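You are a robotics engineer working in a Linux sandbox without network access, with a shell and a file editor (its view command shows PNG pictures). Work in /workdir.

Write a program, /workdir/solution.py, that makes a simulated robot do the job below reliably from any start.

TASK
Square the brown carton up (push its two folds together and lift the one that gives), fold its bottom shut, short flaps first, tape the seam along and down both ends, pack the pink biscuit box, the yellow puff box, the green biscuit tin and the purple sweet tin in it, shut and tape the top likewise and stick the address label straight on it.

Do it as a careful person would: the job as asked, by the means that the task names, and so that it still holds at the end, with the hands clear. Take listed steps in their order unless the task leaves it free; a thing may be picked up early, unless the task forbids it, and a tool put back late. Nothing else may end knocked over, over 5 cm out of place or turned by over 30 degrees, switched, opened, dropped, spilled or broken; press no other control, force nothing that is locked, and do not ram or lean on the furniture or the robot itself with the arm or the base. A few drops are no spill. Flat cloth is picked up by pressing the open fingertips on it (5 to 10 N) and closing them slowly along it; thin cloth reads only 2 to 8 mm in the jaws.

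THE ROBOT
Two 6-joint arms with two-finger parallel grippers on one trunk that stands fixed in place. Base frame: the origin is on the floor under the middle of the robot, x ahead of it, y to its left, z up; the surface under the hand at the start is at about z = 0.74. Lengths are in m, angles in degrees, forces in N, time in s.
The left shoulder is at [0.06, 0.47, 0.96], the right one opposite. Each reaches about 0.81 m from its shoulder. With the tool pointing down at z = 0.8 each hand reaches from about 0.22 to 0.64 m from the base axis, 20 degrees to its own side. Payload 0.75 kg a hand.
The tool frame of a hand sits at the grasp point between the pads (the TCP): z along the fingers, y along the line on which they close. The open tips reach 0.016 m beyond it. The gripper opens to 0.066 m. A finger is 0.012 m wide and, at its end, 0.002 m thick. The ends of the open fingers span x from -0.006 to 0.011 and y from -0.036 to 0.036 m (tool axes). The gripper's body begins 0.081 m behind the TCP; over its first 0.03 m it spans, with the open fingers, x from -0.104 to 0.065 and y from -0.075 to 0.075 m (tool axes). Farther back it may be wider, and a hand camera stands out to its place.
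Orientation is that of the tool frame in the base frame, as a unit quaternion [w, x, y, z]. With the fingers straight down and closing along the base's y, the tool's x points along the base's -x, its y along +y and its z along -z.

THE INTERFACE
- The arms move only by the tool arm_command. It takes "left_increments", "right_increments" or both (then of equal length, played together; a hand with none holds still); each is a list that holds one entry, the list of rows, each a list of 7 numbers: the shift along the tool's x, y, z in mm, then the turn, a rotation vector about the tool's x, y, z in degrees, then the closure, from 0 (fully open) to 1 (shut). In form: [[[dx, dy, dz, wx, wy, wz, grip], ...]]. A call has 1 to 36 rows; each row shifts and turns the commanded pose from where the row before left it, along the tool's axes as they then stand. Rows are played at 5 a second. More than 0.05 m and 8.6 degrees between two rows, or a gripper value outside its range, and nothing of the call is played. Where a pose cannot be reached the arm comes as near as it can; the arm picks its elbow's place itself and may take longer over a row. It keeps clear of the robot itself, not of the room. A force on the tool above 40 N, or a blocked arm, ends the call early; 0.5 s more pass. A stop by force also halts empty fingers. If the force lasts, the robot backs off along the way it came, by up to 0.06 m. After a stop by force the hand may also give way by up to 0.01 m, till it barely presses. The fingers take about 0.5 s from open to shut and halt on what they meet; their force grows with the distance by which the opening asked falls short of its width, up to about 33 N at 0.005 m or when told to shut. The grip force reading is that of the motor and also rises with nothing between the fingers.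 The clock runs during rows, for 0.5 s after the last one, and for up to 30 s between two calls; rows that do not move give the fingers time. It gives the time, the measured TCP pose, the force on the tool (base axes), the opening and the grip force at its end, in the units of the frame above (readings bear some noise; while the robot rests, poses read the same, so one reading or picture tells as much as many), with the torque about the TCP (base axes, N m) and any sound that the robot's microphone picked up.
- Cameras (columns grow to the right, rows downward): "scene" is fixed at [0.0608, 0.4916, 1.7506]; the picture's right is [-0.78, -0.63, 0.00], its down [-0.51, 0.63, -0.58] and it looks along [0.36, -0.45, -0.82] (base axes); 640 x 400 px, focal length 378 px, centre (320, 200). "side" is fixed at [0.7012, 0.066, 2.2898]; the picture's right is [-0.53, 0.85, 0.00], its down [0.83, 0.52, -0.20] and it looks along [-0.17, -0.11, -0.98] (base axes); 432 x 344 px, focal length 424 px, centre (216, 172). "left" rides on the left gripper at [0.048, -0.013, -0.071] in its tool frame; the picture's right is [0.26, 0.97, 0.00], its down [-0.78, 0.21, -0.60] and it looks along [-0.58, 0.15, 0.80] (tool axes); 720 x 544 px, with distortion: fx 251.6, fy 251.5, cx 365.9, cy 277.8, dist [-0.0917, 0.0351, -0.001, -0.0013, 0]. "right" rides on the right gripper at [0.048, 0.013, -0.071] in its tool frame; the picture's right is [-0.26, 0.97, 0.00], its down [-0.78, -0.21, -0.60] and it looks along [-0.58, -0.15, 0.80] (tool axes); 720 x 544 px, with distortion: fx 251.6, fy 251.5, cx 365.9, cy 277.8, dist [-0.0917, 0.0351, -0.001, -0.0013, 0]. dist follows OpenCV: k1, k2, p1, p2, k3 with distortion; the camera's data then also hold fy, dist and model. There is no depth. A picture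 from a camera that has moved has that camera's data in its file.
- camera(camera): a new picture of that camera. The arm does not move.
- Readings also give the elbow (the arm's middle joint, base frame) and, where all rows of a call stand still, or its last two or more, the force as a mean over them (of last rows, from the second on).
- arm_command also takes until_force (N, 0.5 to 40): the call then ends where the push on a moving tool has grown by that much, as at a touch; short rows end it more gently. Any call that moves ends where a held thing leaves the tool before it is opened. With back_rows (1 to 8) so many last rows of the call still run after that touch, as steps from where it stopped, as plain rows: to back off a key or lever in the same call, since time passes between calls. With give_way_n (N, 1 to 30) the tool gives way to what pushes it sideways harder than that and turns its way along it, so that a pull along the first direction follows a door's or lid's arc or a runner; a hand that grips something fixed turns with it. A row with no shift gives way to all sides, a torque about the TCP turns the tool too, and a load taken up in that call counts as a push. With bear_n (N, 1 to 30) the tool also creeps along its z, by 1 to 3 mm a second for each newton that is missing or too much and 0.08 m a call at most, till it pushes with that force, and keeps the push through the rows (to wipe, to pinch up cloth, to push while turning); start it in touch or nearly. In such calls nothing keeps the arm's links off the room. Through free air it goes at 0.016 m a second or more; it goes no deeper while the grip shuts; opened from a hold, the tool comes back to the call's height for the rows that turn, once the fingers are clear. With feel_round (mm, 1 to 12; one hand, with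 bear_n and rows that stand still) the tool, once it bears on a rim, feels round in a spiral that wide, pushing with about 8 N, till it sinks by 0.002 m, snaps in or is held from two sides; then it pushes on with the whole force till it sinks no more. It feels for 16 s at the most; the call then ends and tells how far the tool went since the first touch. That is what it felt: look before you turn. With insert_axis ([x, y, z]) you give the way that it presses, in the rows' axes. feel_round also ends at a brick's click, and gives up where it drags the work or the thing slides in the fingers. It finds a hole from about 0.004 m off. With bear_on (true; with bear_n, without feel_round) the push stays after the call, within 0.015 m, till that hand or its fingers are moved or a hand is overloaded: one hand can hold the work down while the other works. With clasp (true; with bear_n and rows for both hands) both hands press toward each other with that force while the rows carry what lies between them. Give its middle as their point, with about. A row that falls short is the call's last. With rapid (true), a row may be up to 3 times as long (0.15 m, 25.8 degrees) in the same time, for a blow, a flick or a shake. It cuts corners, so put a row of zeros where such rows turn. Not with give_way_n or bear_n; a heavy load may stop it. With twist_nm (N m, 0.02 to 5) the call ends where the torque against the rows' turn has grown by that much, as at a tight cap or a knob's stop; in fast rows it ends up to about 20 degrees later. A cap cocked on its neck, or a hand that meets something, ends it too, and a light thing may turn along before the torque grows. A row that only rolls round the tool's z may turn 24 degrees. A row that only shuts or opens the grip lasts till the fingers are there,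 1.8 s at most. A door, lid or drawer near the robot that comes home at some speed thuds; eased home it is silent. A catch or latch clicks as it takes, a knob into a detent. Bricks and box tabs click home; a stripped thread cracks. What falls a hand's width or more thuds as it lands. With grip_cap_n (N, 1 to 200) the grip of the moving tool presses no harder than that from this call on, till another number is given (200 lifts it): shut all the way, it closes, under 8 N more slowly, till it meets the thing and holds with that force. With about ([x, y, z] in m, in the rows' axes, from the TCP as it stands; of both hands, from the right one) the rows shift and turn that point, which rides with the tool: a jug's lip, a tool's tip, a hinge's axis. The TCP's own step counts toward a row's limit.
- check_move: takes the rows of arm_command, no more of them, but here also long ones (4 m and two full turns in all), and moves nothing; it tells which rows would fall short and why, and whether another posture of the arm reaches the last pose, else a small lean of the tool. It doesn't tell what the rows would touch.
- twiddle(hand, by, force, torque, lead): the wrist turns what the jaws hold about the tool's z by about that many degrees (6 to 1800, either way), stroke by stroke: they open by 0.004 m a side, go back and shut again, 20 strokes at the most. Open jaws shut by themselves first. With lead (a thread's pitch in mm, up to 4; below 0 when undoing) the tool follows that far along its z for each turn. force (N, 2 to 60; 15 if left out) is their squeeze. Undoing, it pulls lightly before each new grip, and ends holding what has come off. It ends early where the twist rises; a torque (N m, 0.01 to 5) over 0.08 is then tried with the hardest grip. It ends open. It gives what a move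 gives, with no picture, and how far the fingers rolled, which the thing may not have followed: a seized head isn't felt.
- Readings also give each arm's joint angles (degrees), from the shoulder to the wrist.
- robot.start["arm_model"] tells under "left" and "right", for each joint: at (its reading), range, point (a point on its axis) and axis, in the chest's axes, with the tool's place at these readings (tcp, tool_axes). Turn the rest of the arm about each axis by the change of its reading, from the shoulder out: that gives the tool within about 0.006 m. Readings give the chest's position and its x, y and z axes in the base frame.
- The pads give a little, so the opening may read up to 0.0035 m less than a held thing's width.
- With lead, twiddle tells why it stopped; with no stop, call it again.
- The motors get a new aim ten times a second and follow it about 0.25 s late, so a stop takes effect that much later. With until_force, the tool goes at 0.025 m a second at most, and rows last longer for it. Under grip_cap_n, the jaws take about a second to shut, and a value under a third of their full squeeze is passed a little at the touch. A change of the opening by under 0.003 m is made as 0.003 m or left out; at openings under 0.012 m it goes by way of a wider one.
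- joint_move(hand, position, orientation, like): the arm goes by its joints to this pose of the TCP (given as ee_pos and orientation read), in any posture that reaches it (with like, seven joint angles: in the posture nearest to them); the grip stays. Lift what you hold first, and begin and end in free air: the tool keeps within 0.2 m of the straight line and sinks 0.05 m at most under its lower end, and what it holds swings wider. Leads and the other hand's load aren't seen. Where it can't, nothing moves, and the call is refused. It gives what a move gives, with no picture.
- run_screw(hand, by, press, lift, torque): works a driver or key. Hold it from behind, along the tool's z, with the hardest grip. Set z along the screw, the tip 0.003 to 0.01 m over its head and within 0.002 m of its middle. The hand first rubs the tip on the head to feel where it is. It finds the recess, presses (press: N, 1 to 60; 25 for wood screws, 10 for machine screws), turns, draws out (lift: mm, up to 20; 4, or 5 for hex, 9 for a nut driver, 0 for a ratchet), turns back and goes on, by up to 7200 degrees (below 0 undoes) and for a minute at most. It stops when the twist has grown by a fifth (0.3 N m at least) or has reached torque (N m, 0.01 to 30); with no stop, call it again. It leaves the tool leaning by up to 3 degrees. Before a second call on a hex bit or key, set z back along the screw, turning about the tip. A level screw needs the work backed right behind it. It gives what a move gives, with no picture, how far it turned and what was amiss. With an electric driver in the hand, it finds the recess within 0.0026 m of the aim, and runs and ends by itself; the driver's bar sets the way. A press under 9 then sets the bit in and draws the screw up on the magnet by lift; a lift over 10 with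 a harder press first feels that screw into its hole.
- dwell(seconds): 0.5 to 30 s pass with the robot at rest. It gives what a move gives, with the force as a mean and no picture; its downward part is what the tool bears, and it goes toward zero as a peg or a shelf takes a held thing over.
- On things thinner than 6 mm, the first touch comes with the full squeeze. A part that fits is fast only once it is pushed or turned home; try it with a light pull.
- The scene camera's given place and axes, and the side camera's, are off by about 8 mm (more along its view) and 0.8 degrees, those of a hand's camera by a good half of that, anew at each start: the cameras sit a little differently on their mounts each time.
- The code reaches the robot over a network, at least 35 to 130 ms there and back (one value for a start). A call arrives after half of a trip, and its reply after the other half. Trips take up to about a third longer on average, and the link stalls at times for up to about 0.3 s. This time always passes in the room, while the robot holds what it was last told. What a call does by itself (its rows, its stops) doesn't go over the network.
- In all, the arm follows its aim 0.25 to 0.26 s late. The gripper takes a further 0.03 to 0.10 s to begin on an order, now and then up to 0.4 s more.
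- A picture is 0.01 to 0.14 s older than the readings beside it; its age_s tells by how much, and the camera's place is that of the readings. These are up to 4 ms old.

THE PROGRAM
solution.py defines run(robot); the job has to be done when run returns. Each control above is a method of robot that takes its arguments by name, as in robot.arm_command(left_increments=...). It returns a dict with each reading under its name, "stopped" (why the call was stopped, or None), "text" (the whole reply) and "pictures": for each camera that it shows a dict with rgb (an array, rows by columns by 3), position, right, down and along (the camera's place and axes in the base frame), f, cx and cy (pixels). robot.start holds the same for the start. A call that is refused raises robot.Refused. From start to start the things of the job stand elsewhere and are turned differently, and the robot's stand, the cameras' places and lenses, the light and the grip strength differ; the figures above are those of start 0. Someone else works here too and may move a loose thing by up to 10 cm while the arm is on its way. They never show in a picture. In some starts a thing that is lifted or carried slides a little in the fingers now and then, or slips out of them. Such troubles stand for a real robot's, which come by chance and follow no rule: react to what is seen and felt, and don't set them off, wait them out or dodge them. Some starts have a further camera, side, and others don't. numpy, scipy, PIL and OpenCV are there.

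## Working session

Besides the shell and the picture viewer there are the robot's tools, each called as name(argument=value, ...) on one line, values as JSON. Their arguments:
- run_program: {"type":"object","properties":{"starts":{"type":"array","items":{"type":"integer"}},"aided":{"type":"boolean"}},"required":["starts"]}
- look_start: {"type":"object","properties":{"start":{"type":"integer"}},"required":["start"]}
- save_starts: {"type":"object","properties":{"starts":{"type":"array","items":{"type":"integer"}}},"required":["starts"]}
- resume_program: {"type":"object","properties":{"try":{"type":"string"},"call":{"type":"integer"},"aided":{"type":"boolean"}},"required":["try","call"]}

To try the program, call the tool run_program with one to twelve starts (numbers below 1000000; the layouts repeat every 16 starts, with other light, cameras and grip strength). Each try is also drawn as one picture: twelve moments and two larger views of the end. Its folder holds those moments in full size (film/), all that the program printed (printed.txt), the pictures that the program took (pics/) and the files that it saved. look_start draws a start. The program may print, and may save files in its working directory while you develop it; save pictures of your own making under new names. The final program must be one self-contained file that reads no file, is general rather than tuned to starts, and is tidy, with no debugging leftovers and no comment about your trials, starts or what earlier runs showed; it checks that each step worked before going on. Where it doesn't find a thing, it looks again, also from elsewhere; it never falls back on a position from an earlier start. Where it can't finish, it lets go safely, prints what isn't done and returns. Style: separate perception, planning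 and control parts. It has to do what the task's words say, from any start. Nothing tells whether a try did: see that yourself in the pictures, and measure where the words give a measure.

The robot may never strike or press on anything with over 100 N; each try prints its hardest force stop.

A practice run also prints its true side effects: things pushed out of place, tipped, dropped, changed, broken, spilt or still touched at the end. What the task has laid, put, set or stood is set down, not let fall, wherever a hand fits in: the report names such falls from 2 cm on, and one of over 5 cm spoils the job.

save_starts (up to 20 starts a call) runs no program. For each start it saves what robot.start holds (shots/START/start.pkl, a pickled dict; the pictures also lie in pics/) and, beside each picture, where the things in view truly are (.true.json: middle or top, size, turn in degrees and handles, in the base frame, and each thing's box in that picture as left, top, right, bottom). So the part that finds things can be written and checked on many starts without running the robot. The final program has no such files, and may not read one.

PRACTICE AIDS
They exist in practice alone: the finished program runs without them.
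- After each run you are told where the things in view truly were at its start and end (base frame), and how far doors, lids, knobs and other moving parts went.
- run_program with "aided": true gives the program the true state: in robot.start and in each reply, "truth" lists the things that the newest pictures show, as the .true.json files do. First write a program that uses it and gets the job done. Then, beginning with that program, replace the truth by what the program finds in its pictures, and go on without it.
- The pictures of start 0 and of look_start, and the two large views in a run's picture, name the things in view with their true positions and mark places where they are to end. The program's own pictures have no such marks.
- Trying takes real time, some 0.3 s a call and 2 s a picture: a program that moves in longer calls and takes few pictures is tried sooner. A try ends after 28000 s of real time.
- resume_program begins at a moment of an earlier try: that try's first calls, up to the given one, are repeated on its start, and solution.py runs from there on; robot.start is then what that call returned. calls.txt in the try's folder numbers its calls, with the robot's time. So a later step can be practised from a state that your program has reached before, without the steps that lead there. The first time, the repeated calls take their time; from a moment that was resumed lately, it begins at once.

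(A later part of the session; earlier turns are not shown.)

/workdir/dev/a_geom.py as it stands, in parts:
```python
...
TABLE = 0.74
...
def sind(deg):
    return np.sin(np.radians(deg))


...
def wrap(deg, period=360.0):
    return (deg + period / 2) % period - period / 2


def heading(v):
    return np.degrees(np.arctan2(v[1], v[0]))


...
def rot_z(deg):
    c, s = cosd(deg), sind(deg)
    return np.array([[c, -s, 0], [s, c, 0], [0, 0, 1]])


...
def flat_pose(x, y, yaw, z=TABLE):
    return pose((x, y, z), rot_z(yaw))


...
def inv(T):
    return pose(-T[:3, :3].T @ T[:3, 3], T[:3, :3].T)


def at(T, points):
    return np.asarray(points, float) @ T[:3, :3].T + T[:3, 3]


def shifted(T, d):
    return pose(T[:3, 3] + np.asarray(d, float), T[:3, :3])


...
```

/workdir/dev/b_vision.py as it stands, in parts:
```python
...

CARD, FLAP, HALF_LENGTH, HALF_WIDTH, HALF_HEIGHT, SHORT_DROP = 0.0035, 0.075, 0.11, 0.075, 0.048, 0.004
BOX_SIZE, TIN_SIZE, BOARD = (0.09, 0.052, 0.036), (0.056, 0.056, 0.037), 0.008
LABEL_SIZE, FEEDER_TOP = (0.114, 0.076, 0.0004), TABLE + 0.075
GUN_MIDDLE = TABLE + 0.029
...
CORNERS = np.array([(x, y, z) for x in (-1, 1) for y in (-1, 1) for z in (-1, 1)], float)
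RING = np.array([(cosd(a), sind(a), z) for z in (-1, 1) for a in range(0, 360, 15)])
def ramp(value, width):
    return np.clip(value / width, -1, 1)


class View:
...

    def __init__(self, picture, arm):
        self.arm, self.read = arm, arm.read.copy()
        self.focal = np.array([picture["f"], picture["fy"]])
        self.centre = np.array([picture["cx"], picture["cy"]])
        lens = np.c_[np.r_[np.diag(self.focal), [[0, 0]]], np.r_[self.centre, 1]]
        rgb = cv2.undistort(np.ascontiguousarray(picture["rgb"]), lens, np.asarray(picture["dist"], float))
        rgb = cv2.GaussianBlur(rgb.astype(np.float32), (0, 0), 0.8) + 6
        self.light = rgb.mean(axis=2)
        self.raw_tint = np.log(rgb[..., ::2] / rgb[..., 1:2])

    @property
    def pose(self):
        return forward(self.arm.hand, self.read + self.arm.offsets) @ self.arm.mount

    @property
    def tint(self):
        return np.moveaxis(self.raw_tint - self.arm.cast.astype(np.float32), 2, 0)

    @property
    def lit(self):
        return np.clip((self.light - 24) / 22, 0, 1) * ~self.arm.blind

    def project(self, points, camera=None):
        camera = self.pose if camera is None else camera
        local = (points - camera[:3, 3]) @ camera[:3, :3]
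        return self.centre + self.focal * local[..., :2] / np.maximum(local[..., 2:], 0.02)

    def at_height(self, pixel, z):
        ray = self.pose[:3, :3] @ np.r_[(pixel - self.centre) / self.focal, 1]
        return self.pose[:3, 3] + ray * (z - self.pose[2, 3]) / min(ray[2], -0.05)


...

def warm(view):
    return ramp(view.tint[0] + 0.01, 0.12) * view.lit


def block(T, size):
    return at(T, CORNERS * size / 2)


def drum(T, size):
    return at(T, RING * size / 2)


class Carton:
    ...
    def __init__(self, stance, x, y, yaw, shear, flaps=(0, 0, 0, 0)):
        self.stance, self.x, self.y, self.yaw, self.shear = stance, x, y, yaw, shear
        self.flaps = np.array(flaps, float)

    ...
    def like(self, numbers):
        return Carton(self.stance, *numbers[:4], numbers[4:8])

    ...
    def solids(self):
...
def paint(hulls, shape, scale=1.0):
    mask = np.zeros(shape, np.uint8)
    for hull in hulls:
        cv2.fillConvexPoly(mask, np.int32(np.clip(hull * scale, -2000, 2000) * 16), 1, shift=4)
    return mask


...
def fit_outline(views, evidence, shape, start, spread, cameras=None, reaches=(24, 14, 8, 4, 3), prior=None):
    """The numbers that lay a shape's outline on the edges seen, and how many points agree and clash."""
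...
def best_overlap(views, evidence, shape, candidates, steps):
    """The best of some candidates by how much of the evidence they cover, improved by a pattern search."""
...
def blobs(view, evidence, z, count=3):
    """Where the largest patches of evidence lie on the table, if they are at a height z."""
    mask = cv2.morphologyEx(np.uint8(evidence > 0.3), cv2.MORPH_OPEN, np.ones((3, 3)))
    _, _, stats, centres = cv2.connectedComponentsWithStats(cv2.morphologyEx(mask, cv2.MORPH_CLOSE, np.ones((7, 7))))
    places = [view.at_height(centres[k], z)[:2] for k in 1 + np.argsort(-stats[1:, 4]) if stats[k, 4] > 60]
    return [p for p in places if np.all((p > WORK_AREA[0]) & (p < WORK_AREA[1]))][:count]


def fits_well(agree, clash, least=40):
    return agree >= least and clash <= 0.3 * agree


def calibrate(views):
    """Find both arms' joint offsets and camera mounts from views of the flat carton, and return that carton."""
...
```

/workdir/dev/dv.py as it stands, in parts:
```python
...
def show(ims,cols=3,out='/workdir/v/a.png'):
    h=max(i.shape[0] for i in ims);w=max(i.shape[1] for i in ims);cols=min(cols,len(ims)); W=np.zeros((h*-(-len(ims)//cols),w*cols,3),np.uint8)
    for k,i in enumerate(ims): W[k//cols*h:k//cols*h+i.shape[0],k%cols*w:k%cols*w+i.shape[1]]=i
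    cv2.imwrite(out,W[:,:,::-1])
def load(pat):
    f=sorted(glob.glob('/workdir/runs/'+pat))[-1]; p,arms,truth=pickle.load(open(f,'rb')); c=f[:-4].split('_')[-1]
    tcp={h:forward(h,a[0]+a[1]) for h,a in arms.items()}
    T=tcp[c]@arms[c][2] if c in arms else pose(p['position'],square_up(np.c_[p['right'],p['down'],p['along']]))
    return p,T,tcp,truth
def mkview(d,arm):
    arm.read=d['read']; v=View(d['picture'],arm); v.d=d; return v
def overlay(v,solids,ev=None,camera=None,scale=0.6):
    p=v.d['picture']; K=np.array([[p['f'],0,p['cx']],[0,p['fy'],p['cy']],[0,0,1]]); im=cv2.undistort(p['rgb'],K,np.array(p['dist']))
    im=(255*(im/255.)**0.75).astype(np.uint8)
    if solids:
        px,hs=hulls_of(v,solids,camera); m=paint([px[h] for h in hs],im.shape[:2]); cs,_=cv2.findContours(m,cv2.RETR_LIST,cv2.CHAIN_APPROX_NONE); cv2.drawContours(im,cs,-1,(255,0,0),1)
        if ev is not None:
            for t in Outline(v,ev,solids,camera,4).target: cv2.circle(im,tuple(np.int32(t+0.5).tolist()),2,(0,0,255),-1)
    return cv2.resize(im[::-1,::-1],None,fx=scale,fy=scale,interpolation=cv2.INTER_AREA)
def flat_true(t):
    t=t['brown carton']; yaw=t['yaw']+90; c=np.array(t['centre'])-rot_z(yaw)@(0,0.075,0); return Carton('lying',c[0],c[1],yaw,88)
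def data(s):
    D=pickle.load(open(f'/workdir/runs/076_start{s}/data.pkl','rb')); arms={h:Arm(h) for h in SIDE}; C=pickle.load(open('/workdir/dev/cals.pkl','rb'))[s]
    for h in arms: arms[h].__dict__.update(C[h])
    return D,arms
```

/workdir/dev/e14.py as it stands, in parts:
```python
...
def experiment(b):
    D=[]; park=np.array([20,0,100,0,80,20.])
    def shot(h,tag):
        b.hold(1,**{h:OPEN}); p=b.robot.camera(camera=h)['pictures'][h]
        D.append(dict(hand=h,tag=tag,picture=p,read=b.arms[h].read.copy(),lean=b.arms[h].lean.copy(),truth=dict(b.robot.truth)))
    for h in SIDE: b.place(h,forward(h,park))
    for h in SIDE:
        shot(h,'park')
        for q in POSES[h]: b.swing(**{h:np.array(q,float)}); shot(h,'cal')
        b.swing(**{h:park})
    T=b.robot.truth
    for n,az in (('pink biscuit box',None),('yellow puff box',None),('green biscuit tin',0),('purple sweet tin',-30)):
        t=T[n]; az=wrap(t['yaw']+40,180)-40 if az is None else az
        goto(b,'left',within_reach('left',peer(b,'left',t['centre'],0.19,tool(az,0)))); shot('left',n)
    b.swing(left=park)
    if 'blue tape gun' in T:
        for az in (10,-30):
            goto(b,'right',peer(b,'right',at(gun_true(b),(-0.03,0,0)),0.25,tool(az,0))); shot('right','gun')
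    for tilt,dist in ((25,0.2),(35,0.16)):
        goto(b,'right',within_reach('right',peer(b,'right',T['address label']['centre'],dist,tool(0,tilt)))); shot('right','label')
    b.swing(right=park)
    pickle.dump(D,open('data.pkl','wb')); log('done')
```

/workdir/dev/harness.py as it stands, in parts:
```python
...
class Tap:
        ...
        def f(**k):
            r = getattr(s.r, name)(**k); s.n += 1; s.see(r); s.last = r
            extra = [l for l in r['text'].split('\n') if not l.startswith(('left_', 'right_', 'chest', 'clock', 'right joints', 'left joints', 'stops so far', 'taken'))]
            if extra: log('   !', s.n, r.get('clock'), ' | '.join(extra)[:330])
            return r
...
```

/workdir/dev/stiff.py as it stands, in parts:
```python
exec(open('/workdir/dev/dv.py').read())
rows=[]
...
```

View /workdir/v/a.png

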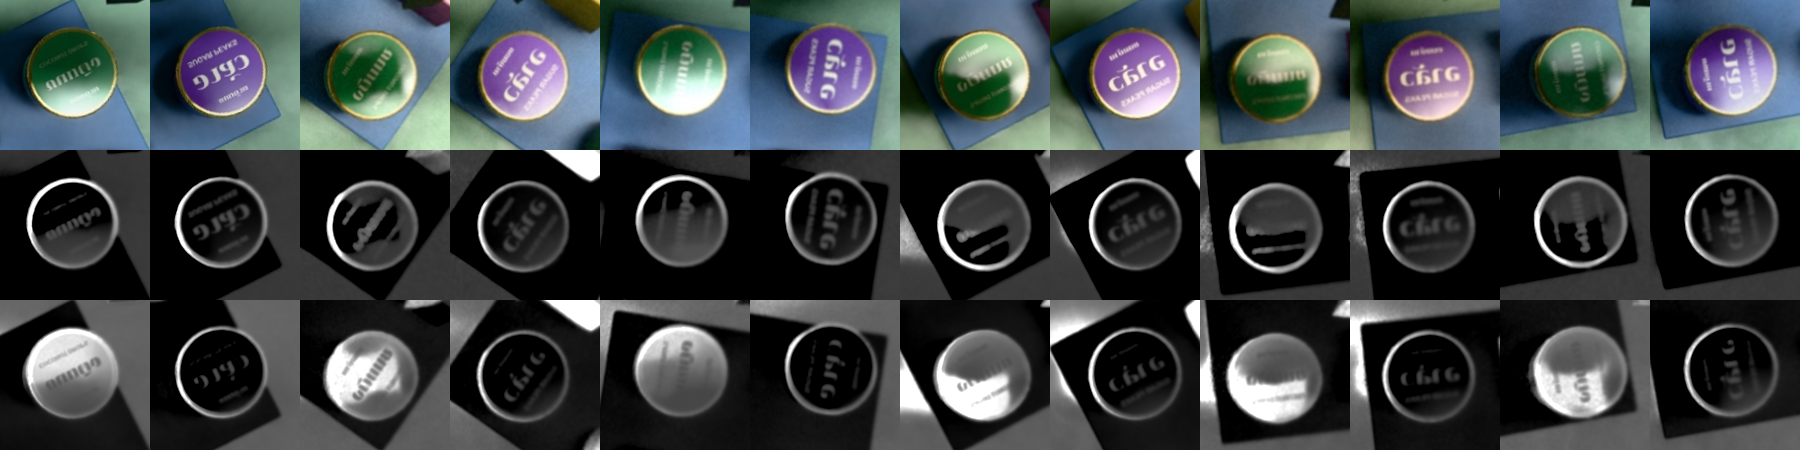

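```bash
cd /workdir; ls runs/072_start2/*left.png runs/072_start2/*right.png runs/074_start2/*end*.png; python3 dev/mont.py runs/072_start2/*end_left.png runs/072_start2/*end_right.png runs/074_start2/*end_left.png runs/074_start2/*over_right.png -g 0.75 -r -c 4 -s 0.66; grep -v '^   !' runs/013_start2/log.txt | cut -c1-170 | head -24; grep '!' runs/072_start2/log.txt | cut -c1-120 | head -30; python3 - <<'E'
import json,glob
for s in (2,5):
    for c in ('scene','side'):
        try: j=json.load(open(f'/workdir/shots/{s}/pics/000_{c}.true.json'))
        except: continue
        for t in (j if isinstance(j,list) else j.get('things',j.get('truth'))):
            if 'carton' not in t['name'] and 'box' not in t['name'] and 'tin' not in t['name']: print(s,{k:v for k,v in t.items() if k!='box'})
E
```

```text
runs/072_start2/s416_end_left.png
runs/072_start2/s418_end_right.png
runs/074_start2/s482_end_scene.png
runs/074_start2/s483_end_left.png
runs/074_start2/s484_end_right.png
18 pre l p [0.451 0.167 0.758] err [ 1.   1.6 -1.3] F [-3.9  3.4  3.2] M [ 0.   -0.07  0.07] w 0.0657
18 pre r p [ 0.449 -0.227  0.758] err [-0.7 -2.1 -1.6] F [-4.1 -2.1  2.1] M [0.01 0.07 0.02] w 0.066
19 p4 l p [0.45  0.166 0.758] err [ 0.5  1.4 -1.8] F [-2.8  6.1  2.3] M [ 0.   -0.03  0.04] w 0.0657
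19 p4 r p [ 0.45  -0.227  0.758] err [ 0.2 -1.7 -1.2] F [-2.9 -6.   1.6] M [-0.09 -0.02  0.05] w 0.066
20 lift l p [0.451 0.166 0.758] err [ 0.6  1.4 -2.1] F [-2.8  6.7  2.2] M [ 0.07 -0.03  0.07] w 0.0657
20 lift r p [ 0.449 -0.225  0.787] err [-0.6 -2.3 -4.9] F [ 1.  -4.7 -3.2] M [-0.02 -0.12 -0.12] w 0.066
21 p7 l p [0.45  0.166 0.758] err [ 0.3  1.3 -2.1] F [-2.1  9.4  2.7] M [ 0.17 -0.08  0.04] w 0.0657
21 p7 r p [ 0.45  -0.225  0.79 ] err [-0.1 -2.  -2.6] F [ 3.4 -7.  -2.6] M [-0.19  0.04 -0.03] w 0.066
22 c7 carton [0.45, 0.045, 0.75] yaw -90.0 tilt 4 bbf=0 btf~0 bw=178 fbf~0 ftf=0 lbf=0 ltf=0 lw=2 rbf=-0 rtf~-0 rw=2 
23 p10 l p [0.45  0.166 0.758] err [ 0.3  1.2 -2.1] F [-0.3 11.1  2.7] M [0.17 0.05 0.  ] w 0.0657
23 p10 r p [ 0.449 -0.225  0.79 ] err [-0.5 -1.8 -2.1] F [  1.2 -10.5  -2.1] M [-0.17 -0.1  -0.12] w 0.066
24 c10 carton [0.45, 0.045, 0.75] yaw -90.0 tilt 4 bbf=0 btf~0 bw=178 fbf~0 ftf=0 lbf=0 ltf=0 lw=2 rbf=-0 rtf~-0 rw=2 
25 p12 l p [0.45  0.166 0.758] err [-0.2  0.9 -2.1] F [ 0.7 12.2  2.1] M [0.16 0.09 0.03] w 0.0657
25 p12 r p [ 0.448 -0.223  0.791] err [-1.5  0.1 -1.4] F [  1.2 -11.7  -2.1] M [-0.19 -0.2  -0.18] w 0.066
26 c12 carton [0.45, 0.044, 0.742] yaw -89.0 tilt 0 bbf=0 btf~0 bw=167 fbf~0 ftf=0 lbf=0 ltf=0 lw=13 rbf=-0 rtf~-0 rw=13 
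== saved pop call 26
27 p3 l p [0.449 0.165 0.757] err [-1.4  0.6 -2.6] F [-3.4  5.9  1.2] M [ 0.1   0.09 -0.04] w 0.0657
27 p3 r p [ 0.449 -0.224  0.791] err [-0.8 -1.  -1. ] F [ 1.2 -3.8 -2.7] M [-0.05  0.02  0.01] w 0.066
28 p3 carton [0.449, 0.045, 0.747] yaw -90.0 tilt 2 bbf=0 btf~0 bw=172 fbf~0 ftf=0 lbf=0 ltf=0 lw=8 rbf=-0 rtf~-0 rw=8 
== saved p3 call 28
29 a30 l p [0.452 0.17  0.757] err [ 2.2  4.8 -2.7] F [-0.6  4.7 -0.7] M [ 0.07  0.16 -0.09] w 0.0657
29 a30 r p [ 0.454 -0.216  0.819] err [ 3.5 -9.9 -3.3] F [ 1.1 -5.5 -2.7] M [ 0.01 -0.17  0.02] w 0.066
30 a30 carton [0.452, 0.049, 0.756] yaw -90.0 tilt 7 bbf~0 btf=0 bw=173 fbf=0 ftf=0 lbf=0 ltf=0 lw=7 rbf=-0 rtf~-0 rw=7 
31 a50 l p [0.453 0.17  0.757] err [ 2.7  5.3 -2.9] F [-1.1  5.5  1.7] M [ 0.09 -0.17 -0.08] w 0.0657
   ! 364 496.9 heard: rip
   ! 366 499.4 heard: rip
   ! 368 503.1 heard: rip
   ! 372 506.6 heard: rip
   ! 374 508.8 heard: rip
   ! 378 517.2 heard: rip, rip
   ! 380 519.7 heard: rip, rip
   ! 382 522.8 heard: rip, rip
   ! 390 529.4 heard: rip
   ! 392 531.3 heard: rip, snap, rip
   ! 396 533.7 heard: snap
2 {'name': 'address label', 'centre': [0.654, -0.345, 0.815], 'size': [0.076, 0.114, 0.0], 'yaw': -90.0, 'tilt': 0, 'foot_top_z': [0.814, 0.816]}
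2 {'name': 'order board', 'centre': [0.42, 0.345, 0.744], 'size': [0.2, 0.19, 0.008], 'yaw': -90.0, 'tilt': 0, 'foot_top_z': [0.74, 0.748]}
2 {'name': 'address label', 'centre': [0.654, -0.345, 0.815], 'size': [0.076, 0.114, 0.0], 'yaw': -90.0, 'tilt': 0, 'foot_top_z': [0.814, 0.816]}
2 {'name': 'order board', 'centre': [0.42, 0.345, 0.744], 'size': [0.2, 0.19, 0.008], 'yaw': -90.0, 'tilt': 0, 'foot_top_z': [0.74, 0.748]}
5 {'name': 'address label', 'centre': [0.57, -0.331, 0.815], 'size': [0.076, 0.114, 0.0], 'yaw': -89.0, 'tilt': 0, 'foot_top_z': [0.814, 0.816]}
5 {'name': 'order board', 'centre': [0.402, 0.322, 0.744], 'size': [0.2, 0.19, 0.008], 'yaw': -81.0, 'tilt': 0, 'foot_top_z': [0.74, 0.748]}
5 {'name': 'address label', 'centre': [0.57, -0.331, 0.815], 'size': [0.076, 0.114, 0.0], 'yaw': -89.0, 'tilt': 0, 'foot_top_z': [0.814, 0.816]}
5 {'name': 'order board', 'centre': [0.402, 0.322, 0.744], 'size': [0.2, 0.19, 0.008], 'yaw': -81.0, 'tilt': 0, 'foot_top_z': [0.74, 0.748]}
```

View /workdir/v/a.png

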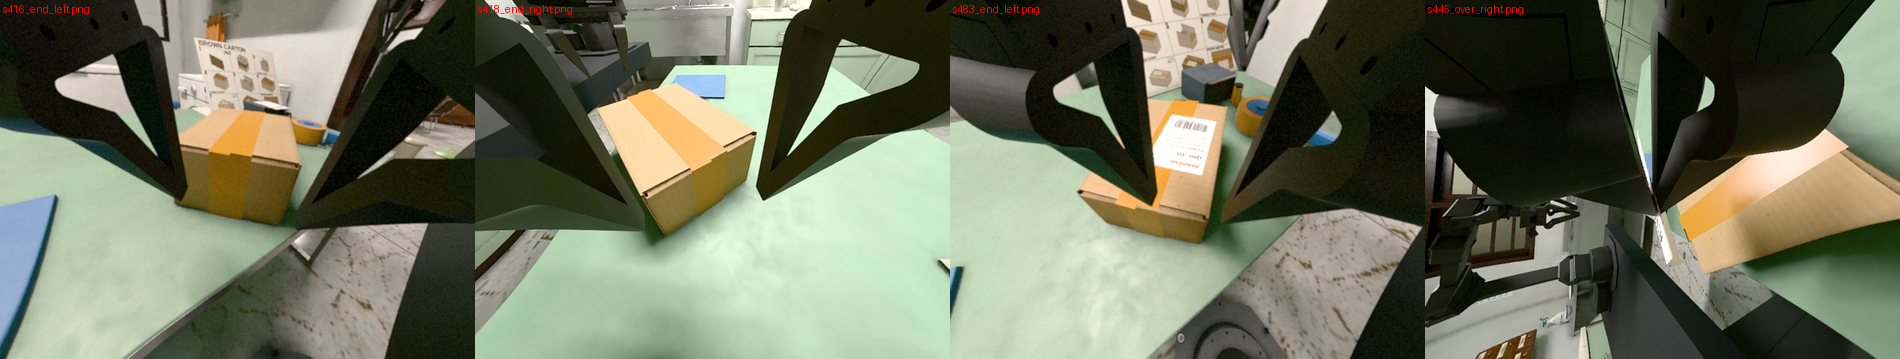

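```bash
cd /workdir/runs; grep -v '^   !' 013_start2/log.txt | grep carton | cut -c1-150 | tail -9 | sed 's/[bflr][bt]f[=~]-\?[0-9]* //g'; python3 - <<EOF
s=open('014_start2/solution.py').read()
print(s[s.rfind('def experiment'):])
EOF
cat 014_start2/log.txt | cut -c1-170 | sed 's/[bflr][bt]f[=~]-\?[0-9]* //g'; echo; cat 017_start2/log.txt | cut -c1-170 | sed 's/[bflr][bt]f[=~]-\?[0-9]* //g' | head -34;  cat 034_start2/log.txt | cut -c1-170 | sed 's/[bflr][bt]f[=~]-\?[0-9]* //g' | grep carton
```

```text
36 a90 carton [0.451, 0.057, 0.753] yaw -90.0 tilt 6 bw=90 lw=90 rw=90 
38 r90 carton [0.449, 0.053, 0.761] yaw -89.0 tilt 0 bw=133 lw=47 rw=47 
40 w90 carton [0.448, 0.052, 0.76] yaw -90.0 tilt 1 bw=133 lw=47 rw=47 
42 a100 carton [0.448, 0.064, 0.813] yaw -89.0 tilt 27 bw=137 lw=43 rw=43 
44 r100 carton [0.448, 0.053, 0.774] yaw -89.0 tilt 7 bw=138 lw=42 rw=42 
46 w100 carton [0.448, 0.053, 0.774] yaw -89.0 tilt 7 bw=138 lw=42 rw=42 
48 a110 carton [0.452, 0.071, 0.818] yaw -89.0 tilt 31 bw=139 lw=41 rw=41 
50 r110 carton [0.447, 0.056, 0.784] yaw -90.0 tilt 13 bw=140 lw=40 rw=40 
52 w110 carton [0.447, 0.055, 0.784] yaw -90.0 tilt 13 bw=140 lw=40 rw=40 
def experiment(b):
    restore(b,'../013_start2/state_a90.pkl')
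    L,R=b.arms['left'],b.arms['right']
    snap(b,'held',['side','right','left'])
    b.move(0.08,right=shifted(R.goal,(0,-0.03,0.0))); snap(b,'b1')
    b.move(0.08,right=shifted(R.goal,(0,-0.05,0.01))); snap(b,'b2')
    b.move(0.08,right=shifted(R.goal,(0,-0.08,0.02))); snap(b,'b3')
    b.move(0.08,left=shifted(L.goal,(0,0.02,0.06))); snap(b,'b4')
    b.robot.dwell(seconds=10); snap(b,'w',['scene','right','left']); save(b,'free')

39 held carton [0.449, 0.056, 0.783] yaw -90.0 tilt 11 bw=110 lw=70 rw=70 
41 b1 carton [0.449, 0.056, 0.786] yaw -90.0 tilt 13 bw=134 lw=46 rw=46 
43 b2 carton [0.449, 0.054, 0.772] yaw -90.0 tilt 5 bw=134 lw=46 rw=46 
45 b3 carton [0.449, 0.053, 0.742] yaw -90.0 tilt 0 bw=154 lw=26 rw=26 
47 b4 carton [0.449, 0.053, 0.742] yaw -90.0 tilt 0 bw=154 lw=26 rw=26 
51 w carton [0.449, 0.053, 0.742] yaw -90.0 tilt 0 bw=154 lw=26 rw=26 
== saved free call 51

59 pushed carton [0.45, -0.018, 0.742] yaw -90.0 tilt 0 bw=154 lw=26 rw=26 
62 at l p [0.449 0.113 0.767] err [-0.3  1.8 -0.4] F [-2.9  1.6  3.1] M [-0.05  0.05 -0.18] w 0.0657
62 at r p [ 0.452 -0.255  0.829] err [ 0.6 -1.8  0.9] F [-2.6 -1.7  1.1] M [-0.04  0.09  0.09] w 0.0399
63 low l p [0.449 0.113 0.759] err [-0.3  1.2 -0.9] F [-3.1  1.9  2.8] M [-0.07  0.04 -0.11] w 0.0657
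63 low r p [ 0.452 -0.255  0.829] err [ 0.7 -1.7  1. ] F [-2.  -1.3  0.9] M [-0.03  0.07  0.08] w 0.0399
== saved at call 63
64 a60 l p [0.45  0.114 0.758] err [ 1.4  2.5 -1.5] F [-1.9  4.6  2.9] M [-0.11 -0.04  0.09] w 0.0653
64 a60 r p [ 0.456 -0.198  0.888] err [ 4.  -6.9  1.3] F [-3.3 -7.7  5.9] M [-0.21  0.09 -0.05] w 0.0406
65 a60 carton [0.453, -0.011, 0.742] yaw -90.0 tilt 0 bw=125 lw=56 rw=56 
66 a80 l p [0.454 0.118 0.759] err [ 5.3  6.8 -1.3] F [0.1 7.2 2.4] M [ 0.    0.06 -0.28] w 0.0657
66 a80 r p [ 0.457 -0.145  0.912] err [ 5.8 -1.1 10.5] F [-3.3 -7.7 14.7] M [-0.26  0.08 -0.05] w 0.0396
67 a80 carton [0.455, -0.01, 0.742] yaw -90.0 tilt 0 bw=102 lw=78 rw=78 
68 a93 l p [0.456 0.12  0.758] err [ 6.9  8.7 -1.4] F [0.8 7.4 0.7] M [-0.09  0.07 -0.29] w 0.0657
68 a93 r p [ 0.457 -0.111  0.916] err [ 5.5  2.  12.3] F [ 0.8 -4.8 17.6] M [-0.25  0.1  -0.01] w 0.0389
69 a93 carton [0.455, -0.011, 0.742] yaw -90.0 tilt 0 bw=89 lw=91 rw=91 
== saved a94 call 69
72 alone l p [0.449 0.292 0.887] err [-0.2  0.4 -0.9] F [ 5.2  0.1 -2.6] M [ 0.04 -0.08  0.06] w 0.0657
72 alone r p [ 0.457 -0.111  0.916] err [ 5.3  2.2 12.2] F [ 0.3 -2.7 18.7] M [-0.22  0.02 -0.08] w 0.0389
73 alone carton [0.455, -0.011, 0.742] yaw -90.0 tilt 0 bw=89 lw=91 rw=91 
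74 a105 r p [ 0.457 -0.081  0.913] err [ 5.   4.1 14.4] F [ 0.9 -1.8 16.3] M [-0.06 -0.01 -0.05] w 0.0386
75 a105 carton [0.455, -0.011, 0.742] yaw -90.0 tilt 0 bw=77 lw=103 rw=103 
== saved a105 call 75
76 a120 r p [ 0.446 -0.05   0.88 ] err [-5.7  4.3 -4.3] F [-4.1 -2.3  3.5] M [-0.01  0.1   0.05] w 0.0396
77 a120 carton [0.444, -0.049, 0.742] yaw -89.0 tilt 0 bw=49 lw=131 rw=132 
== saved a120 call 77
78 a135 r p [ 0.459 -0.031  0.873] err [ 7.  -1.5 13.2] F [-5.9 -9.3 16.8] M [-0.37  0.24  0.02] w 0.0396
79 a135 carton [0.457, -0.036, 0.742] yaw -90.0 tilt 0 bw=45 lw~131 rw=135 
== saved a135 call 79
80 a150 r p [ 0.469 -0.013  0.873] err [17.   4.4 44.2] F [-4.1 -7.2 29. ] M [-0.69  0.33  0.07] w 0.0389
81 a150 carton [0.467, -0.017, 0.742] yaw -90.0 tilt 0 bw=45 lw~131 rw=135 
== saved a150 call 81
83 r120 carton [0.447, -0.041, 0.743] yaw -87.0 tilt 1 bw=52 lw~131 rw=128 
85 r90 carton [0.447, -0.087, 0.745] yaw -87.0 tilt 2 bw=64 lw=116 rw=116 
87 r70 carton [0.448, -0.166, 0.755] yaw -87.0 tilt 6 bw=70 lw=110 rw=110 
81 up carton [0.451, -0.035, 0.742] yaw -90.0 tilt 0 bw=53 lw~131 rw=127 
83 up carton [0.451, -0.024, 0.742] yaw -90.0 tilt 0 bw=68 lw=112 rw=112 
85 up carton [0.451, -0.022, 0.742] yaw -90.0 tilt 0 bw=99 lw=81 rw=81 
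87 up carton [0.451, -0.022, 0.742] yaw -90.0 tilt 0 bw=99 lw=81 rw=81 
89 wait carton [0.451, -0.022, 0.742] yaw -90.0 tilt 0 bw=99 lw=81 rw=81 
```

```bash
cd /workdir; python3 - <<'E'
s=open('dev/b_vision.py').read()
s=s.replace('''def warm(view):
    return ramp(view.tint[0] + 0.01, 0.12) * view.lit
''','''def brown(view):
    red, blue = view.tint
    return ramp(np.minimum(red + 0.01, -0.1 - blue), 0.12) * view.lit


def pink(view):
    red, blue = view.tint
    return ramp(np.minimum(red - 0.05, np.minimum(blue + 0.12, 0.6 * red + 0.05 - blue)), 0.08) * view.lit


def yellow(view):
    red, blue = view.tint
    return ramp(np.minimum(np.minimum(red + 0.08, -0.2 - blue), 3 * (-0.36 * blue - red)), 0.1) * view.lit


def blue_or_orange(view):
    red, blue = view.tint
    return ramp(np.maximum(np.minimum(blue - 0.1, -0.2 - red), np.minimum(red - 0.08, -0.45 - blue)), 0.12) * view.lit


def white(view):
    red, blue = view.tint
    bright = view.light / np.percentile(view.light, 99.5) - 0.68
    return ramp(np.minimum(bright, np.minimum(red + 0.14, blue + 0.22)), 0.08) * ~view.hidden
''').replace('warm(view)','brown(view)')
s=s.replace('''    def __init__(self, picture, arm):
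        self.arm, self.read = arm, arm.read.copy()''','''    def __init__(self, picture, arm, in_the_way=()):
        self.arm, self.read, self.in_the_way = arm, arm.read.copy(), in_the_way''')
s=s.replace('''    @property
    def lit(self):
        return np.clip((self.light - 24) / 22, 0, 1) * ~self.arm.blind
''','''    @property
    def hidden(self):
        ahead = [solid[at(inv(self.pose), solid)[:, 2] > 0.04] for solid in self.in_the_way]
        hulls = [cv2.convexHull(np.float32(self.project(solid)))[:, 0] for solid in ahead if len(solid)]
        return (paint(hulls, self.light.shape) > 0) | self.arm.blind

    @property
    def lit(self):
        return np.clip((self.light - 24) / 22, 0, 1) * ~self.hidden
''')
s=s.replace('''    @property
    def rim(self):''','''    @property
    def base(self):
        """Frame on the table, in the middle of the wall that the carton lies on."""
        return flat_pose(self.x, self.y, self.yaw) @ pose(HALF_WIDTH * sind(self.shear) * Y)

    @property
    def rim(self):''')
s=s.replace('''def block(T, size):
    return at(T, CORNERS * size / 2)


def drum(T, size):
    return at(T, RING * size / 2)
''','''def block(T, size, centre=(0, 0, 0)):
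    return at(T, CORNERS * size / 2 + centre)


def drum(T, size, centre=(0, 0, 0)):
    return at(T, RING * size / 2 + centre)


# Shapes, as convex solids. The goods and the label have their frame in the middle of their top.

def box_shape(T):
    return [block(T, BOX_SIZE, (0, 0, -BOX_SIZE[2] / 2))]


def tin_shape(T):
    return [drum(T, TIN_SIZE, (0, 0, -TIN_SIZE[2] / 2))]


def label_shape(T):
    return [block(T, LABEL_SIZE)]


def gun_shape(T):
    return [block(T, (0.15, 0.022, 0.028), (-0.078, -0.018, 0)), drum(T, (0.108, 0.108, 0.05), (0.033, 0.0075, 0.001))]
''')
s+='''

def find_carton(views, guesses, spread):
    """The carton as whichever guess fits the views best once it is adjusted within a spread, or None."""
    evidence, found = [brown(view) for view in views], []
    for guess in guesses:
        def shape(numbers):
            return guess.like(numbers).solids()

        shifts = [np.r_[x, y, np.zeros(6)] for x in (0, -0.06, 0.06) for y in (0, -0.06, 0.06)]
        steps = np.r_[0.016, 0.016, 6, spread[0] / 2, np.zeros(4)]
        rough = best_overlap(views, evidence, shape, guess.numbers + np.array(shifts), steps)
        for start in (guess.numbers, rough):
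            numbers, agree, clash = fit_outline(views, evidence, shape, start, np.r_[0.03, 0.03, 10, spread])
            found.append((agree - clash, agree, clash, guess.like(numbers)))
    _, agree, clash, carton = max(found, key=lambda entry: entry[0])
    return carton if fits_well(agree, clash, 50 * len(views)) else None


def find_shape(view, colour, shape_at, height, period):
    """The frame of a thing that lies flat with that frame at a known height, or None."""
    def shape(numbers):
        return shape_at(flat_pose(*numbers, height))

    evidence, found = [colour(view)], []
    for place in blobs(view, evidence[0], height, 4):
        candidates = [(*place, yaw) for yaw in range(-period // 2, period // 2, 15)]
        rough = best_overlap([view], evidence, shape, candidates, (0.012, 0.012, 8))
        numbers, agree, clash = fit_outline([view], evidence, shape, rough, (0.01, 0.01, 8), reaches=(12, 8, 4, 3))
        if fits_well(agree, clash, 25):
            found.append((agree - 2 * clash, *numbers))
    if not found:
        return None
    _, x, y, yaw = max(found)
    return flat_pose(x, y, wrap(yaw, period), height)


def from_above(view, image, frame, half, step):
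    """An image of a view as it lies on the plane of a frame; x grows with the rows and y with the columns."""
    axes = [np.arange(-h, h + step / 2, step) for h in half]
    grid = np.stack([*np.meshgrid(*axes, indexing="ij"), np.zeros([len(axis) for axis in axes])], axis=-1)
    pixels = np.float32(view.project(at(frame, grid)))
    return cv2.remap(np.float32(image), pixels[..., 0], pixels[..., 1], cv2.INTER_LINEAR)


def find_tin(view, purple, height):
    """The frame of the purple or the green tin, found by the golden rim of its lid, or None."""
    red, blue = view.tint
    middle = pose(view.at_height(view.centre * (1, 0.6), height))
    gold, lid = (from_above(view, image * view.lit, middle, (0.25, 0.25), 0.001) for image in (red - blue, blue))
    ridge = np.clip(cv2.morphologyEx(gold, cv2.MORPH_TOPHAT, np.ones((7, 7))) / 0.25, 0, 1)
    radius = np.hypot(*np.mgrid[-36:37, -36:37])
    rim, around, inside = (np.float32(m / m.sum()) for m in (abs(radius - 26.5) < 1.2, abs(radius - 33) < 2, radius < 20))
    score = cv2.filter2D(ridge, -1, rim - around) * ((cv2.filter2D(lid, -1, inside) > 0) == purple)
    best = np.unravel_index(score.argmax(), score.shape)
    return shifted(middle, np.r_[np.array(best) / 1000 - 0.25, 0]) if score[best] > 0.42 else None


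def find_thing(view, name, floor=TABLE + BOARD):
    if name in BOXES:
        return find_shape(view, pink if "pink" in name else yellow, box_shape, floor + BOX_SIZE[2], 180)
    if name in TINS:
        return find_tin(view, "purple" in name, floor + TIN_SIZE[2])
    if name == GUN:
        return find_shape(view, blue_or_orange, gun_shape, GUN_MIDDLE, 360)
    return find_shape(view, white, label_shape, FEEDER_TOP, 180)
'''
s=s.replace('''CARD, FLAP,''','''BOXES, TINS = ("pink biscuit box", "yellow puff box"), ("green biscuit tin", "purple sweet tin")
GUN, LABEL = "tape gun", "address label"
CARD, FLAP,''',1)
open('dev/b_vision.py','w').write(s)
E
cat > /tmp/c6.py <<'E'
exec(open('/workdir/dev/dv.py').read())
import time
_fw=fits_well; Q=[]
def fits_well(a,c,l=40): Q.append((a,c)); return _fw(a,c,l)
ims=[]
for s in (0,4,5,7,9,11):
    D,arms=data(s); T=D[-1]['truth']
    for n,tn in [(n,n) for n in BOXES+TINS+(LABEL,)]+[(GUN,'blue tape gun')]:
        out=[]
        for d in D:
            if d['tag'] in ((n,) if n in BOXES+TINS else ('gun',) if n==GUN else ('label','gun')) or (d['tag']=='park' and (d['hand']=='left')==(n in BOXES+TINS)):
                v=mkview(d,arms[d['hand']]); Q.clear(); t0=time.time(); F=find_thing(v,n); t=T[tn]
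                q=max(Q,key=lambda x:x[0]-2*x[1]) if Q else ''
                out.append(d['tag'][:3]+(' None' if F is None else ' %.0f %.0f %.1f'%(*((F[:2,3]-t['centre'][:2])*1000),0 if n in TINS else wrap(heading(F[:3,0])-t['yaw']-90*(n==LABEL),360 if n==GUN else 180)))+str(q).replace(' ',''))
                if n==GUN and d['tag']=='gun' and s in (0,7) and F is not None: ims.append(overlay(v,gun_shape(F),blue_or_orange(v),scale=1)[60:,200:520])
        print(s,n[:6],' | '.join(out))
show(ims,4)
E
python3 /tmp/c6.py
```

```text
0 pink b par -2 -2 0.3(60,0) | pin -2 -2 0.3(69,0)
0 yellow par -2 -0 0.2(44,3) | yel -2 -1 0.2(53,1)
0 green  par -2 -1 0.0 | gre -2 -1 0.0
0 purple par -3 -2 0.0 | pur -2 -2 0.0
0 addres par -6 -2 0.2(37,0) | gun -7 -2 -0.0(40,0) | gun None(22,0) | lab -5 -2 0.0(85,2) | lab -5 -2 0.2(100,6)
0 tape g par 0 -0 0.2(93,4) | gun -2 -0 0.2(53,15) | gun -2 -1 0.4(73,6)
4 pink b par -2 -2 2.7(28,2) | pin -2 -1 0.1(61,5)
4 yellow par None(3,0) | yel -2 -1 0.3(57,10)
4 green  par -3 -3 0.0 | gre -3 -0 0.0
4 purple par -1 -1 0.0 | pur -1 1 0.0
4 addres par None(14,5) | gun -2 -0 0.0(39,1) | gun None(17,19) | lab -2 1 0.5(87,2) | lab -2 1 0.4(72,5)
4 tape g par 1 1 -0.1(85,3) | gun None(14,34) | gun 1 1 0.2(85,8)
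5 pink b par 5 -4 -0.3(58,0) | pin 3 -5 0.1(77,0)
5 yellow par None(24,15) | yel 3 -5 0.2(67,0)
5 green  par 4 -3 0.0 | gre 4 -4 0.0
5 purple par 4 -4 0.0 | pur 4 -5 0.0
5 addres par -0 -3 -0.0(43,0) | gun -0 -3 -0.1(38,0) | gun None(4,11) | lab -0 -2 0.1(88,2) | lab -0 -2 0.0(108,2)
5 tape g par 3 -1 0.4(78,1) | gun 3 -1 0.1(84,10) | gun 3 -1 0.3(95,8)
7 pink b par None(4,29) | pin 5 -1 0.3(53,0)
7 yellow par 6 -1 0.4(42,0) | yel 6 -1 0.1(43,6)
7 green  par 5 -1 0.0 | gre 5 -0 0.0
7 purple par 6 0 0.0 | pur 6 -1 0.0
7 addres par 5 -3 -0.0(40,0) | gun 5 -2 -0.0(38,0) | gun None(0,0) | lab 6 -2 -0.0(80,2) | lab 6 -1 0.3(95,5)
7 tape g par 9 -0 0.6(79,2) | gun 8 -0 -0.2(53,4) | gun 8 -1 0.4(69,5)
9 pink b par None(27,16) | pin 1 2 0.2(67,1)
9 yellow par None(3,0) | yel None(44,15)
9 green  par 1 0 0.0 | gre -0 2 0.0
9 purple par 2 1 0.0 | pur 3 1 0.0
9 addres par 3 -0 0.5(42,0) | gun 3 -0 0.4(38,0) | gun None(8,2) | lab 5 0 0.5(83,2) | lab 5 1 0.7(86,2)
9 tape g par 5 1 0.8(74,3) | gun None(58,20) | gun 4 1 0.6(70,0)
11 pink b par None(29,10) | pin 1 -4 -0.2(67,0)
11 yellow par 3 -5 -0.9(52,0) | yel 1 -5 0.2(67,0)
11 green  par None | gre 3 -2 0.0
11 purple par 2 -4 0.0 | pur 3 -3 0.0
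11 addres par 1 0 0.3(41,0) | gun 1 -0 0.1(38,1) | gun None(3,2) | lab 1 -0 0.5(87,2) | lab 2 -0 0.4(109,2)
11 tape g par 5 2 0.4(96,4) | gun 5 2 0.2(52,11) | gun 6 1 0.5(82,12)
```

View /workdir/v/a.png

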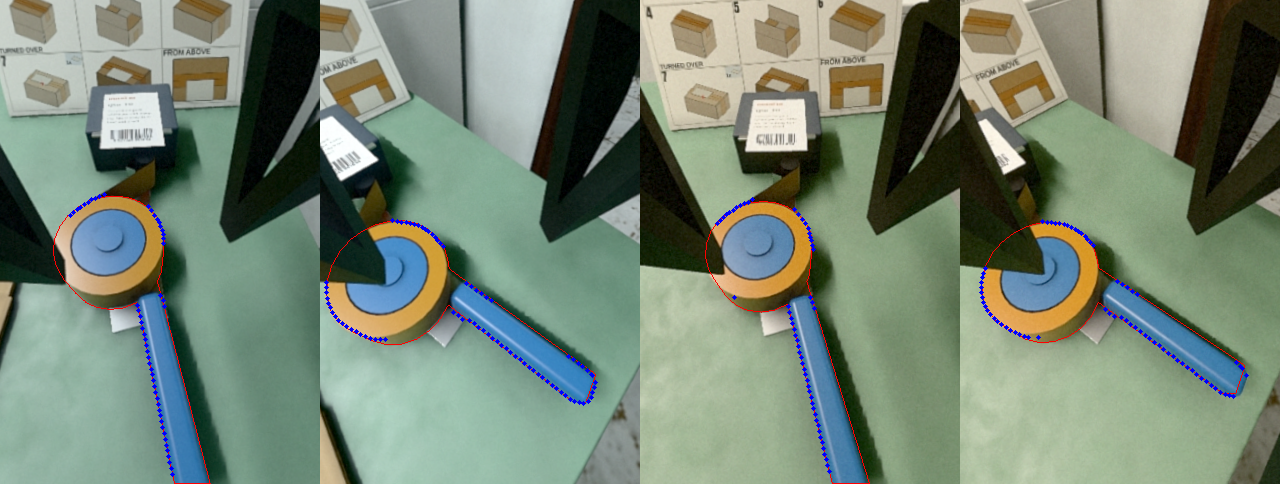

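```bash
cd /workdir; python3 - <<'E'
s=open('dev/b_vision.py').read()
s=s.replace("np.minimum(np.minimum(red + 0.08, -0.2 - blue), 3 * (-0.36 * blue - red))","np.minimum(np.minimum(red + 0.1, -0.06 - blue), 3 * (0.02 - 0.3 * blue - red))")
s=s.replace("np.minimum(red - 0.08, -0.45 - blue)), 0.12)","np.minimum(red + 0.03, -0.08 - blue)), 0.12)")
s=s.replace("np.minimum(red - 0.05, np.minimum(blue + 0.12, 0.6 * red + 0.05 - blue))","np.minimum(red - 0.02, np.minimum(blue + 0.12, 0.6 * red + 0.05 - blue))")
s=s.replace("clash <= 0.3 * agree","clash <= 0.35 * agree")
open('dev/b_vision.py','w').write(s)
E
python3 /tmp/c6.py | grep -v "green\|purple\|addres" | cut -c1-110; python3 - <<'E'
import pickle,glob,re
for s in range(16):
    pass
import os
for d in sorted(glob.glob('/workdir/runs/076*')): print(d[-3:], pickle.load(open(d+'/data.pkl','rb'))[-1]['truth'].keys() if d[-1]=='0' else '', pickle.load(open(d+'/data.pkl','rb'))[-1]['truth']['blue tape gun']['centre'])
print(os.listdir('/workdir/runs/076_start0'))
E
```

```text
0 pink b par -2 -2 0.3(60,0) | pin -2 -2 0.3(69,0)
0 yellow par -2 -0 -0.3(51,0) | yel -2 -1 0.2(64,0)
0 tape g par 0 0 0.6(95,4) | gun -0 -0 0.1(60,0) | gun -1 0 0.9(80,5)
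4 pink b par -2 -1 4.0(33,2) | pin -2 -1 0.1(64,0)
4 yellow par None(3,0) | yel -2 -0 0.3(70,0)
4 tape g par 1 2 0.3(85,7) | gun 3 2 -0.0(68,2) | gun 1 2 0.6(97,8)
5 pink b par 5 -4 -0.2(58,0) | pin 3 -5 0.1(77,0)
5 yellow par 5 -4 -0.4(27,7) | yel 4 -4 0.2(73,0)
5 tape g par 3 1 1.6(76,1) | gun 5 -0 0.1(89,0) | gun 3 -0 0.7(107,7)
7 pink b par 6 -2 0.6(25,5) | pin 5 -1 0.3(54,0)
7 yellow par 6 -1 0.3(42,0) | yel 6 -1 0.2(53,0)
7 tape g par 10 0 1.0(70,7) | gun 9 -0 -0.2(68,0) | gun 9 -0 0.5(78,4)
9 pink b par None(26,16) | pin 1 2 0.3(67,0)
9 yellow par 1 -0 0.5(29,8) | yel 2 2 0.3(53,0)
9 tape g par 6 3 2.1(59,2) | gun 8 2 0.1(79,0) | gun 7 2 0.8(78,6)
11 pink b par 3 -4 0.8(29,9) | pin 1 -4 -0.2(67,0)
11 yellow par 3 -5 -1.4(51,0) | yel 1 -4 -0.0(67,0)
11 tape g par 5 2 0.5(99,4) | gun 7 2 0.2(57,0) | gun 6 2 1.0(87,7)
rt0 dict_keys(['brown carton', 'pink biscuit box', 'brown carton inside', 'yellow puff box', 'green biscuit tin', 'purple sweet tin', 'address label', 'brown carton left bottom flap', 'brown carton front bottom flap', 'brown carton left wall', 'brown carton back bottom flap', 'brown carton back wall', 'order board', 'brown carton left top flap', 'brown carton front top flap', 'brown carton back top flap', 'blue tape gun', 'label feeder', 'brown carton right wall', 'brown carton right top flap', 'brown carton right bottom flap', 'carton leaflet']) [0.41, -0.42, 0.769]
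t11  [0.36, -0.47, 0.769]
rt4  [0.46, -0.42, 0.769]
rt5  [0.358, -0.352, 0.769]
rt7  [0.361, -0.394, 0.769]
rt9  [0.36, -0.37, 0.769]
['log.txt', 'film', 'calls.txt', 'solution.py', 'rec.pkl', 'data.pkl', 'printed.txt', 'pics', 'film.png']
```

```bash
cd /workdir; cat > /tmp/c7.py <<'E'
exec(open('/workdir/dev/dv.py').read())
R=[]
for s in (0,4,5,7,9,11):
    D,arms=data(s); T=D[-1]['truth']; t=T['blue tape gun']
    vs=[mkview(d,arms['right']) for d in D if d['hand']=='right' and d['tag'] in('gun','park')]; ev=[blue_or_orange(v) for v in vs]
    c=calibrate([mkview(d,arms[d['hand']]) for d in D if d['tag']=='cal']); f=flat_true(T); Gg=flat_pose(c.x,c.y,c.yaw)@inv(flat_pose(f.x,f.y,f.yaw))
    G=Gg@pose(t['centre'],rot_z(t['yaw']))
    def shape(n): return [block(G,(n[1]-n[0],n[3],n[4]),((n[0]+n[1])/2,n[2],0)),drum(G,(n[7],n[7],n[8]),(n[5],n[6],n[9]))]
    n,a,cl=fit_outline(vs,ev,shape,(-0.153,-0.003,-0.018,0.022,0.028,0.033,0.0075,0.108,0.05,0.001),(.01,0,.01,.0,.01,.01,.01,.01,.01,.005),reaches=(10,6,4,3)); R.append(n); print(n*1000,a,cl)
    if s in(0,5): print({k:T[k] for k in ('label feeder','carton leaflet')},T['address label']['centre'])
print(np.mean(R,0)*1000)
E
python3 /tmp/c7.py
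```

```text
[-152.92    -3.     -18.681   22.      22.346   38.071    9.058  109.779   44.579    1.658] 238 0
{'label feeder': {'name': 'label feeder', 'centre': [0.639, -0.431, 0.777], 'size': [0.12, 0.118, 0.075], 'yaw': -90.0, 'tilt': 0, 'foot_top_z': [0.74, 0.815], 'at': 175.5}, 'carton leaflet': {'name': 'carton leaflet', 'centre': [0.832, -0.418, 0.873], 'size': [0.42, 0.193, 0.265], 'yaw': -89.0, 'tilt': 0, 'foot_top_z': [0.74, 1.005], 'at': 175.5}} [0.613, -0.431, 0.815]
[-153.828   -3.     -17.363   22.      21.066   37.521    9.17   109.394   48.939    2.015] 254 6
[-151.702   -3.     -17.085   22.      25.43    37.534   10.173  109.529   48.128    2.609] 269 6
{'label feeder': {'name': 'label feeder', 'centre': [0.596, -0.331, 0.777], 'size': [0.12, 0.118, 0.075], 'yaw': -89.0, 'tilt': 0, 'foot_top_z': [0.74, 0.815], 'at': 174.9}, 'carton leaflet': {'name': 'carton leaflet', 'centre': [0.775, -0.385, 0.873], 'size': [0.42, 0.193, 0.265], 'yaw': -90.0, 'tilt': 0, 'foot_top_z': [0.74, 1.005], 'at': 174.9}} [0.57, -0.331, 0.815]
[-157.609   -3.     -16.594   22.      22.999   33.556    8.357  110.483   45.628    1.334] 229 2
[-156.718   -3.     -15.864   22.      20.366   34.033   10.436  110.586   42.945    3.751] 235 1
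[-151.122   -3.     -18.16    22.      23.25    39.369    9.418  109.102   48.872    1.84 ] 243 8
[-153.983   -3.     -17.291   22.      22.576   36.68     9.435  109.812   46.515    2.201]
```

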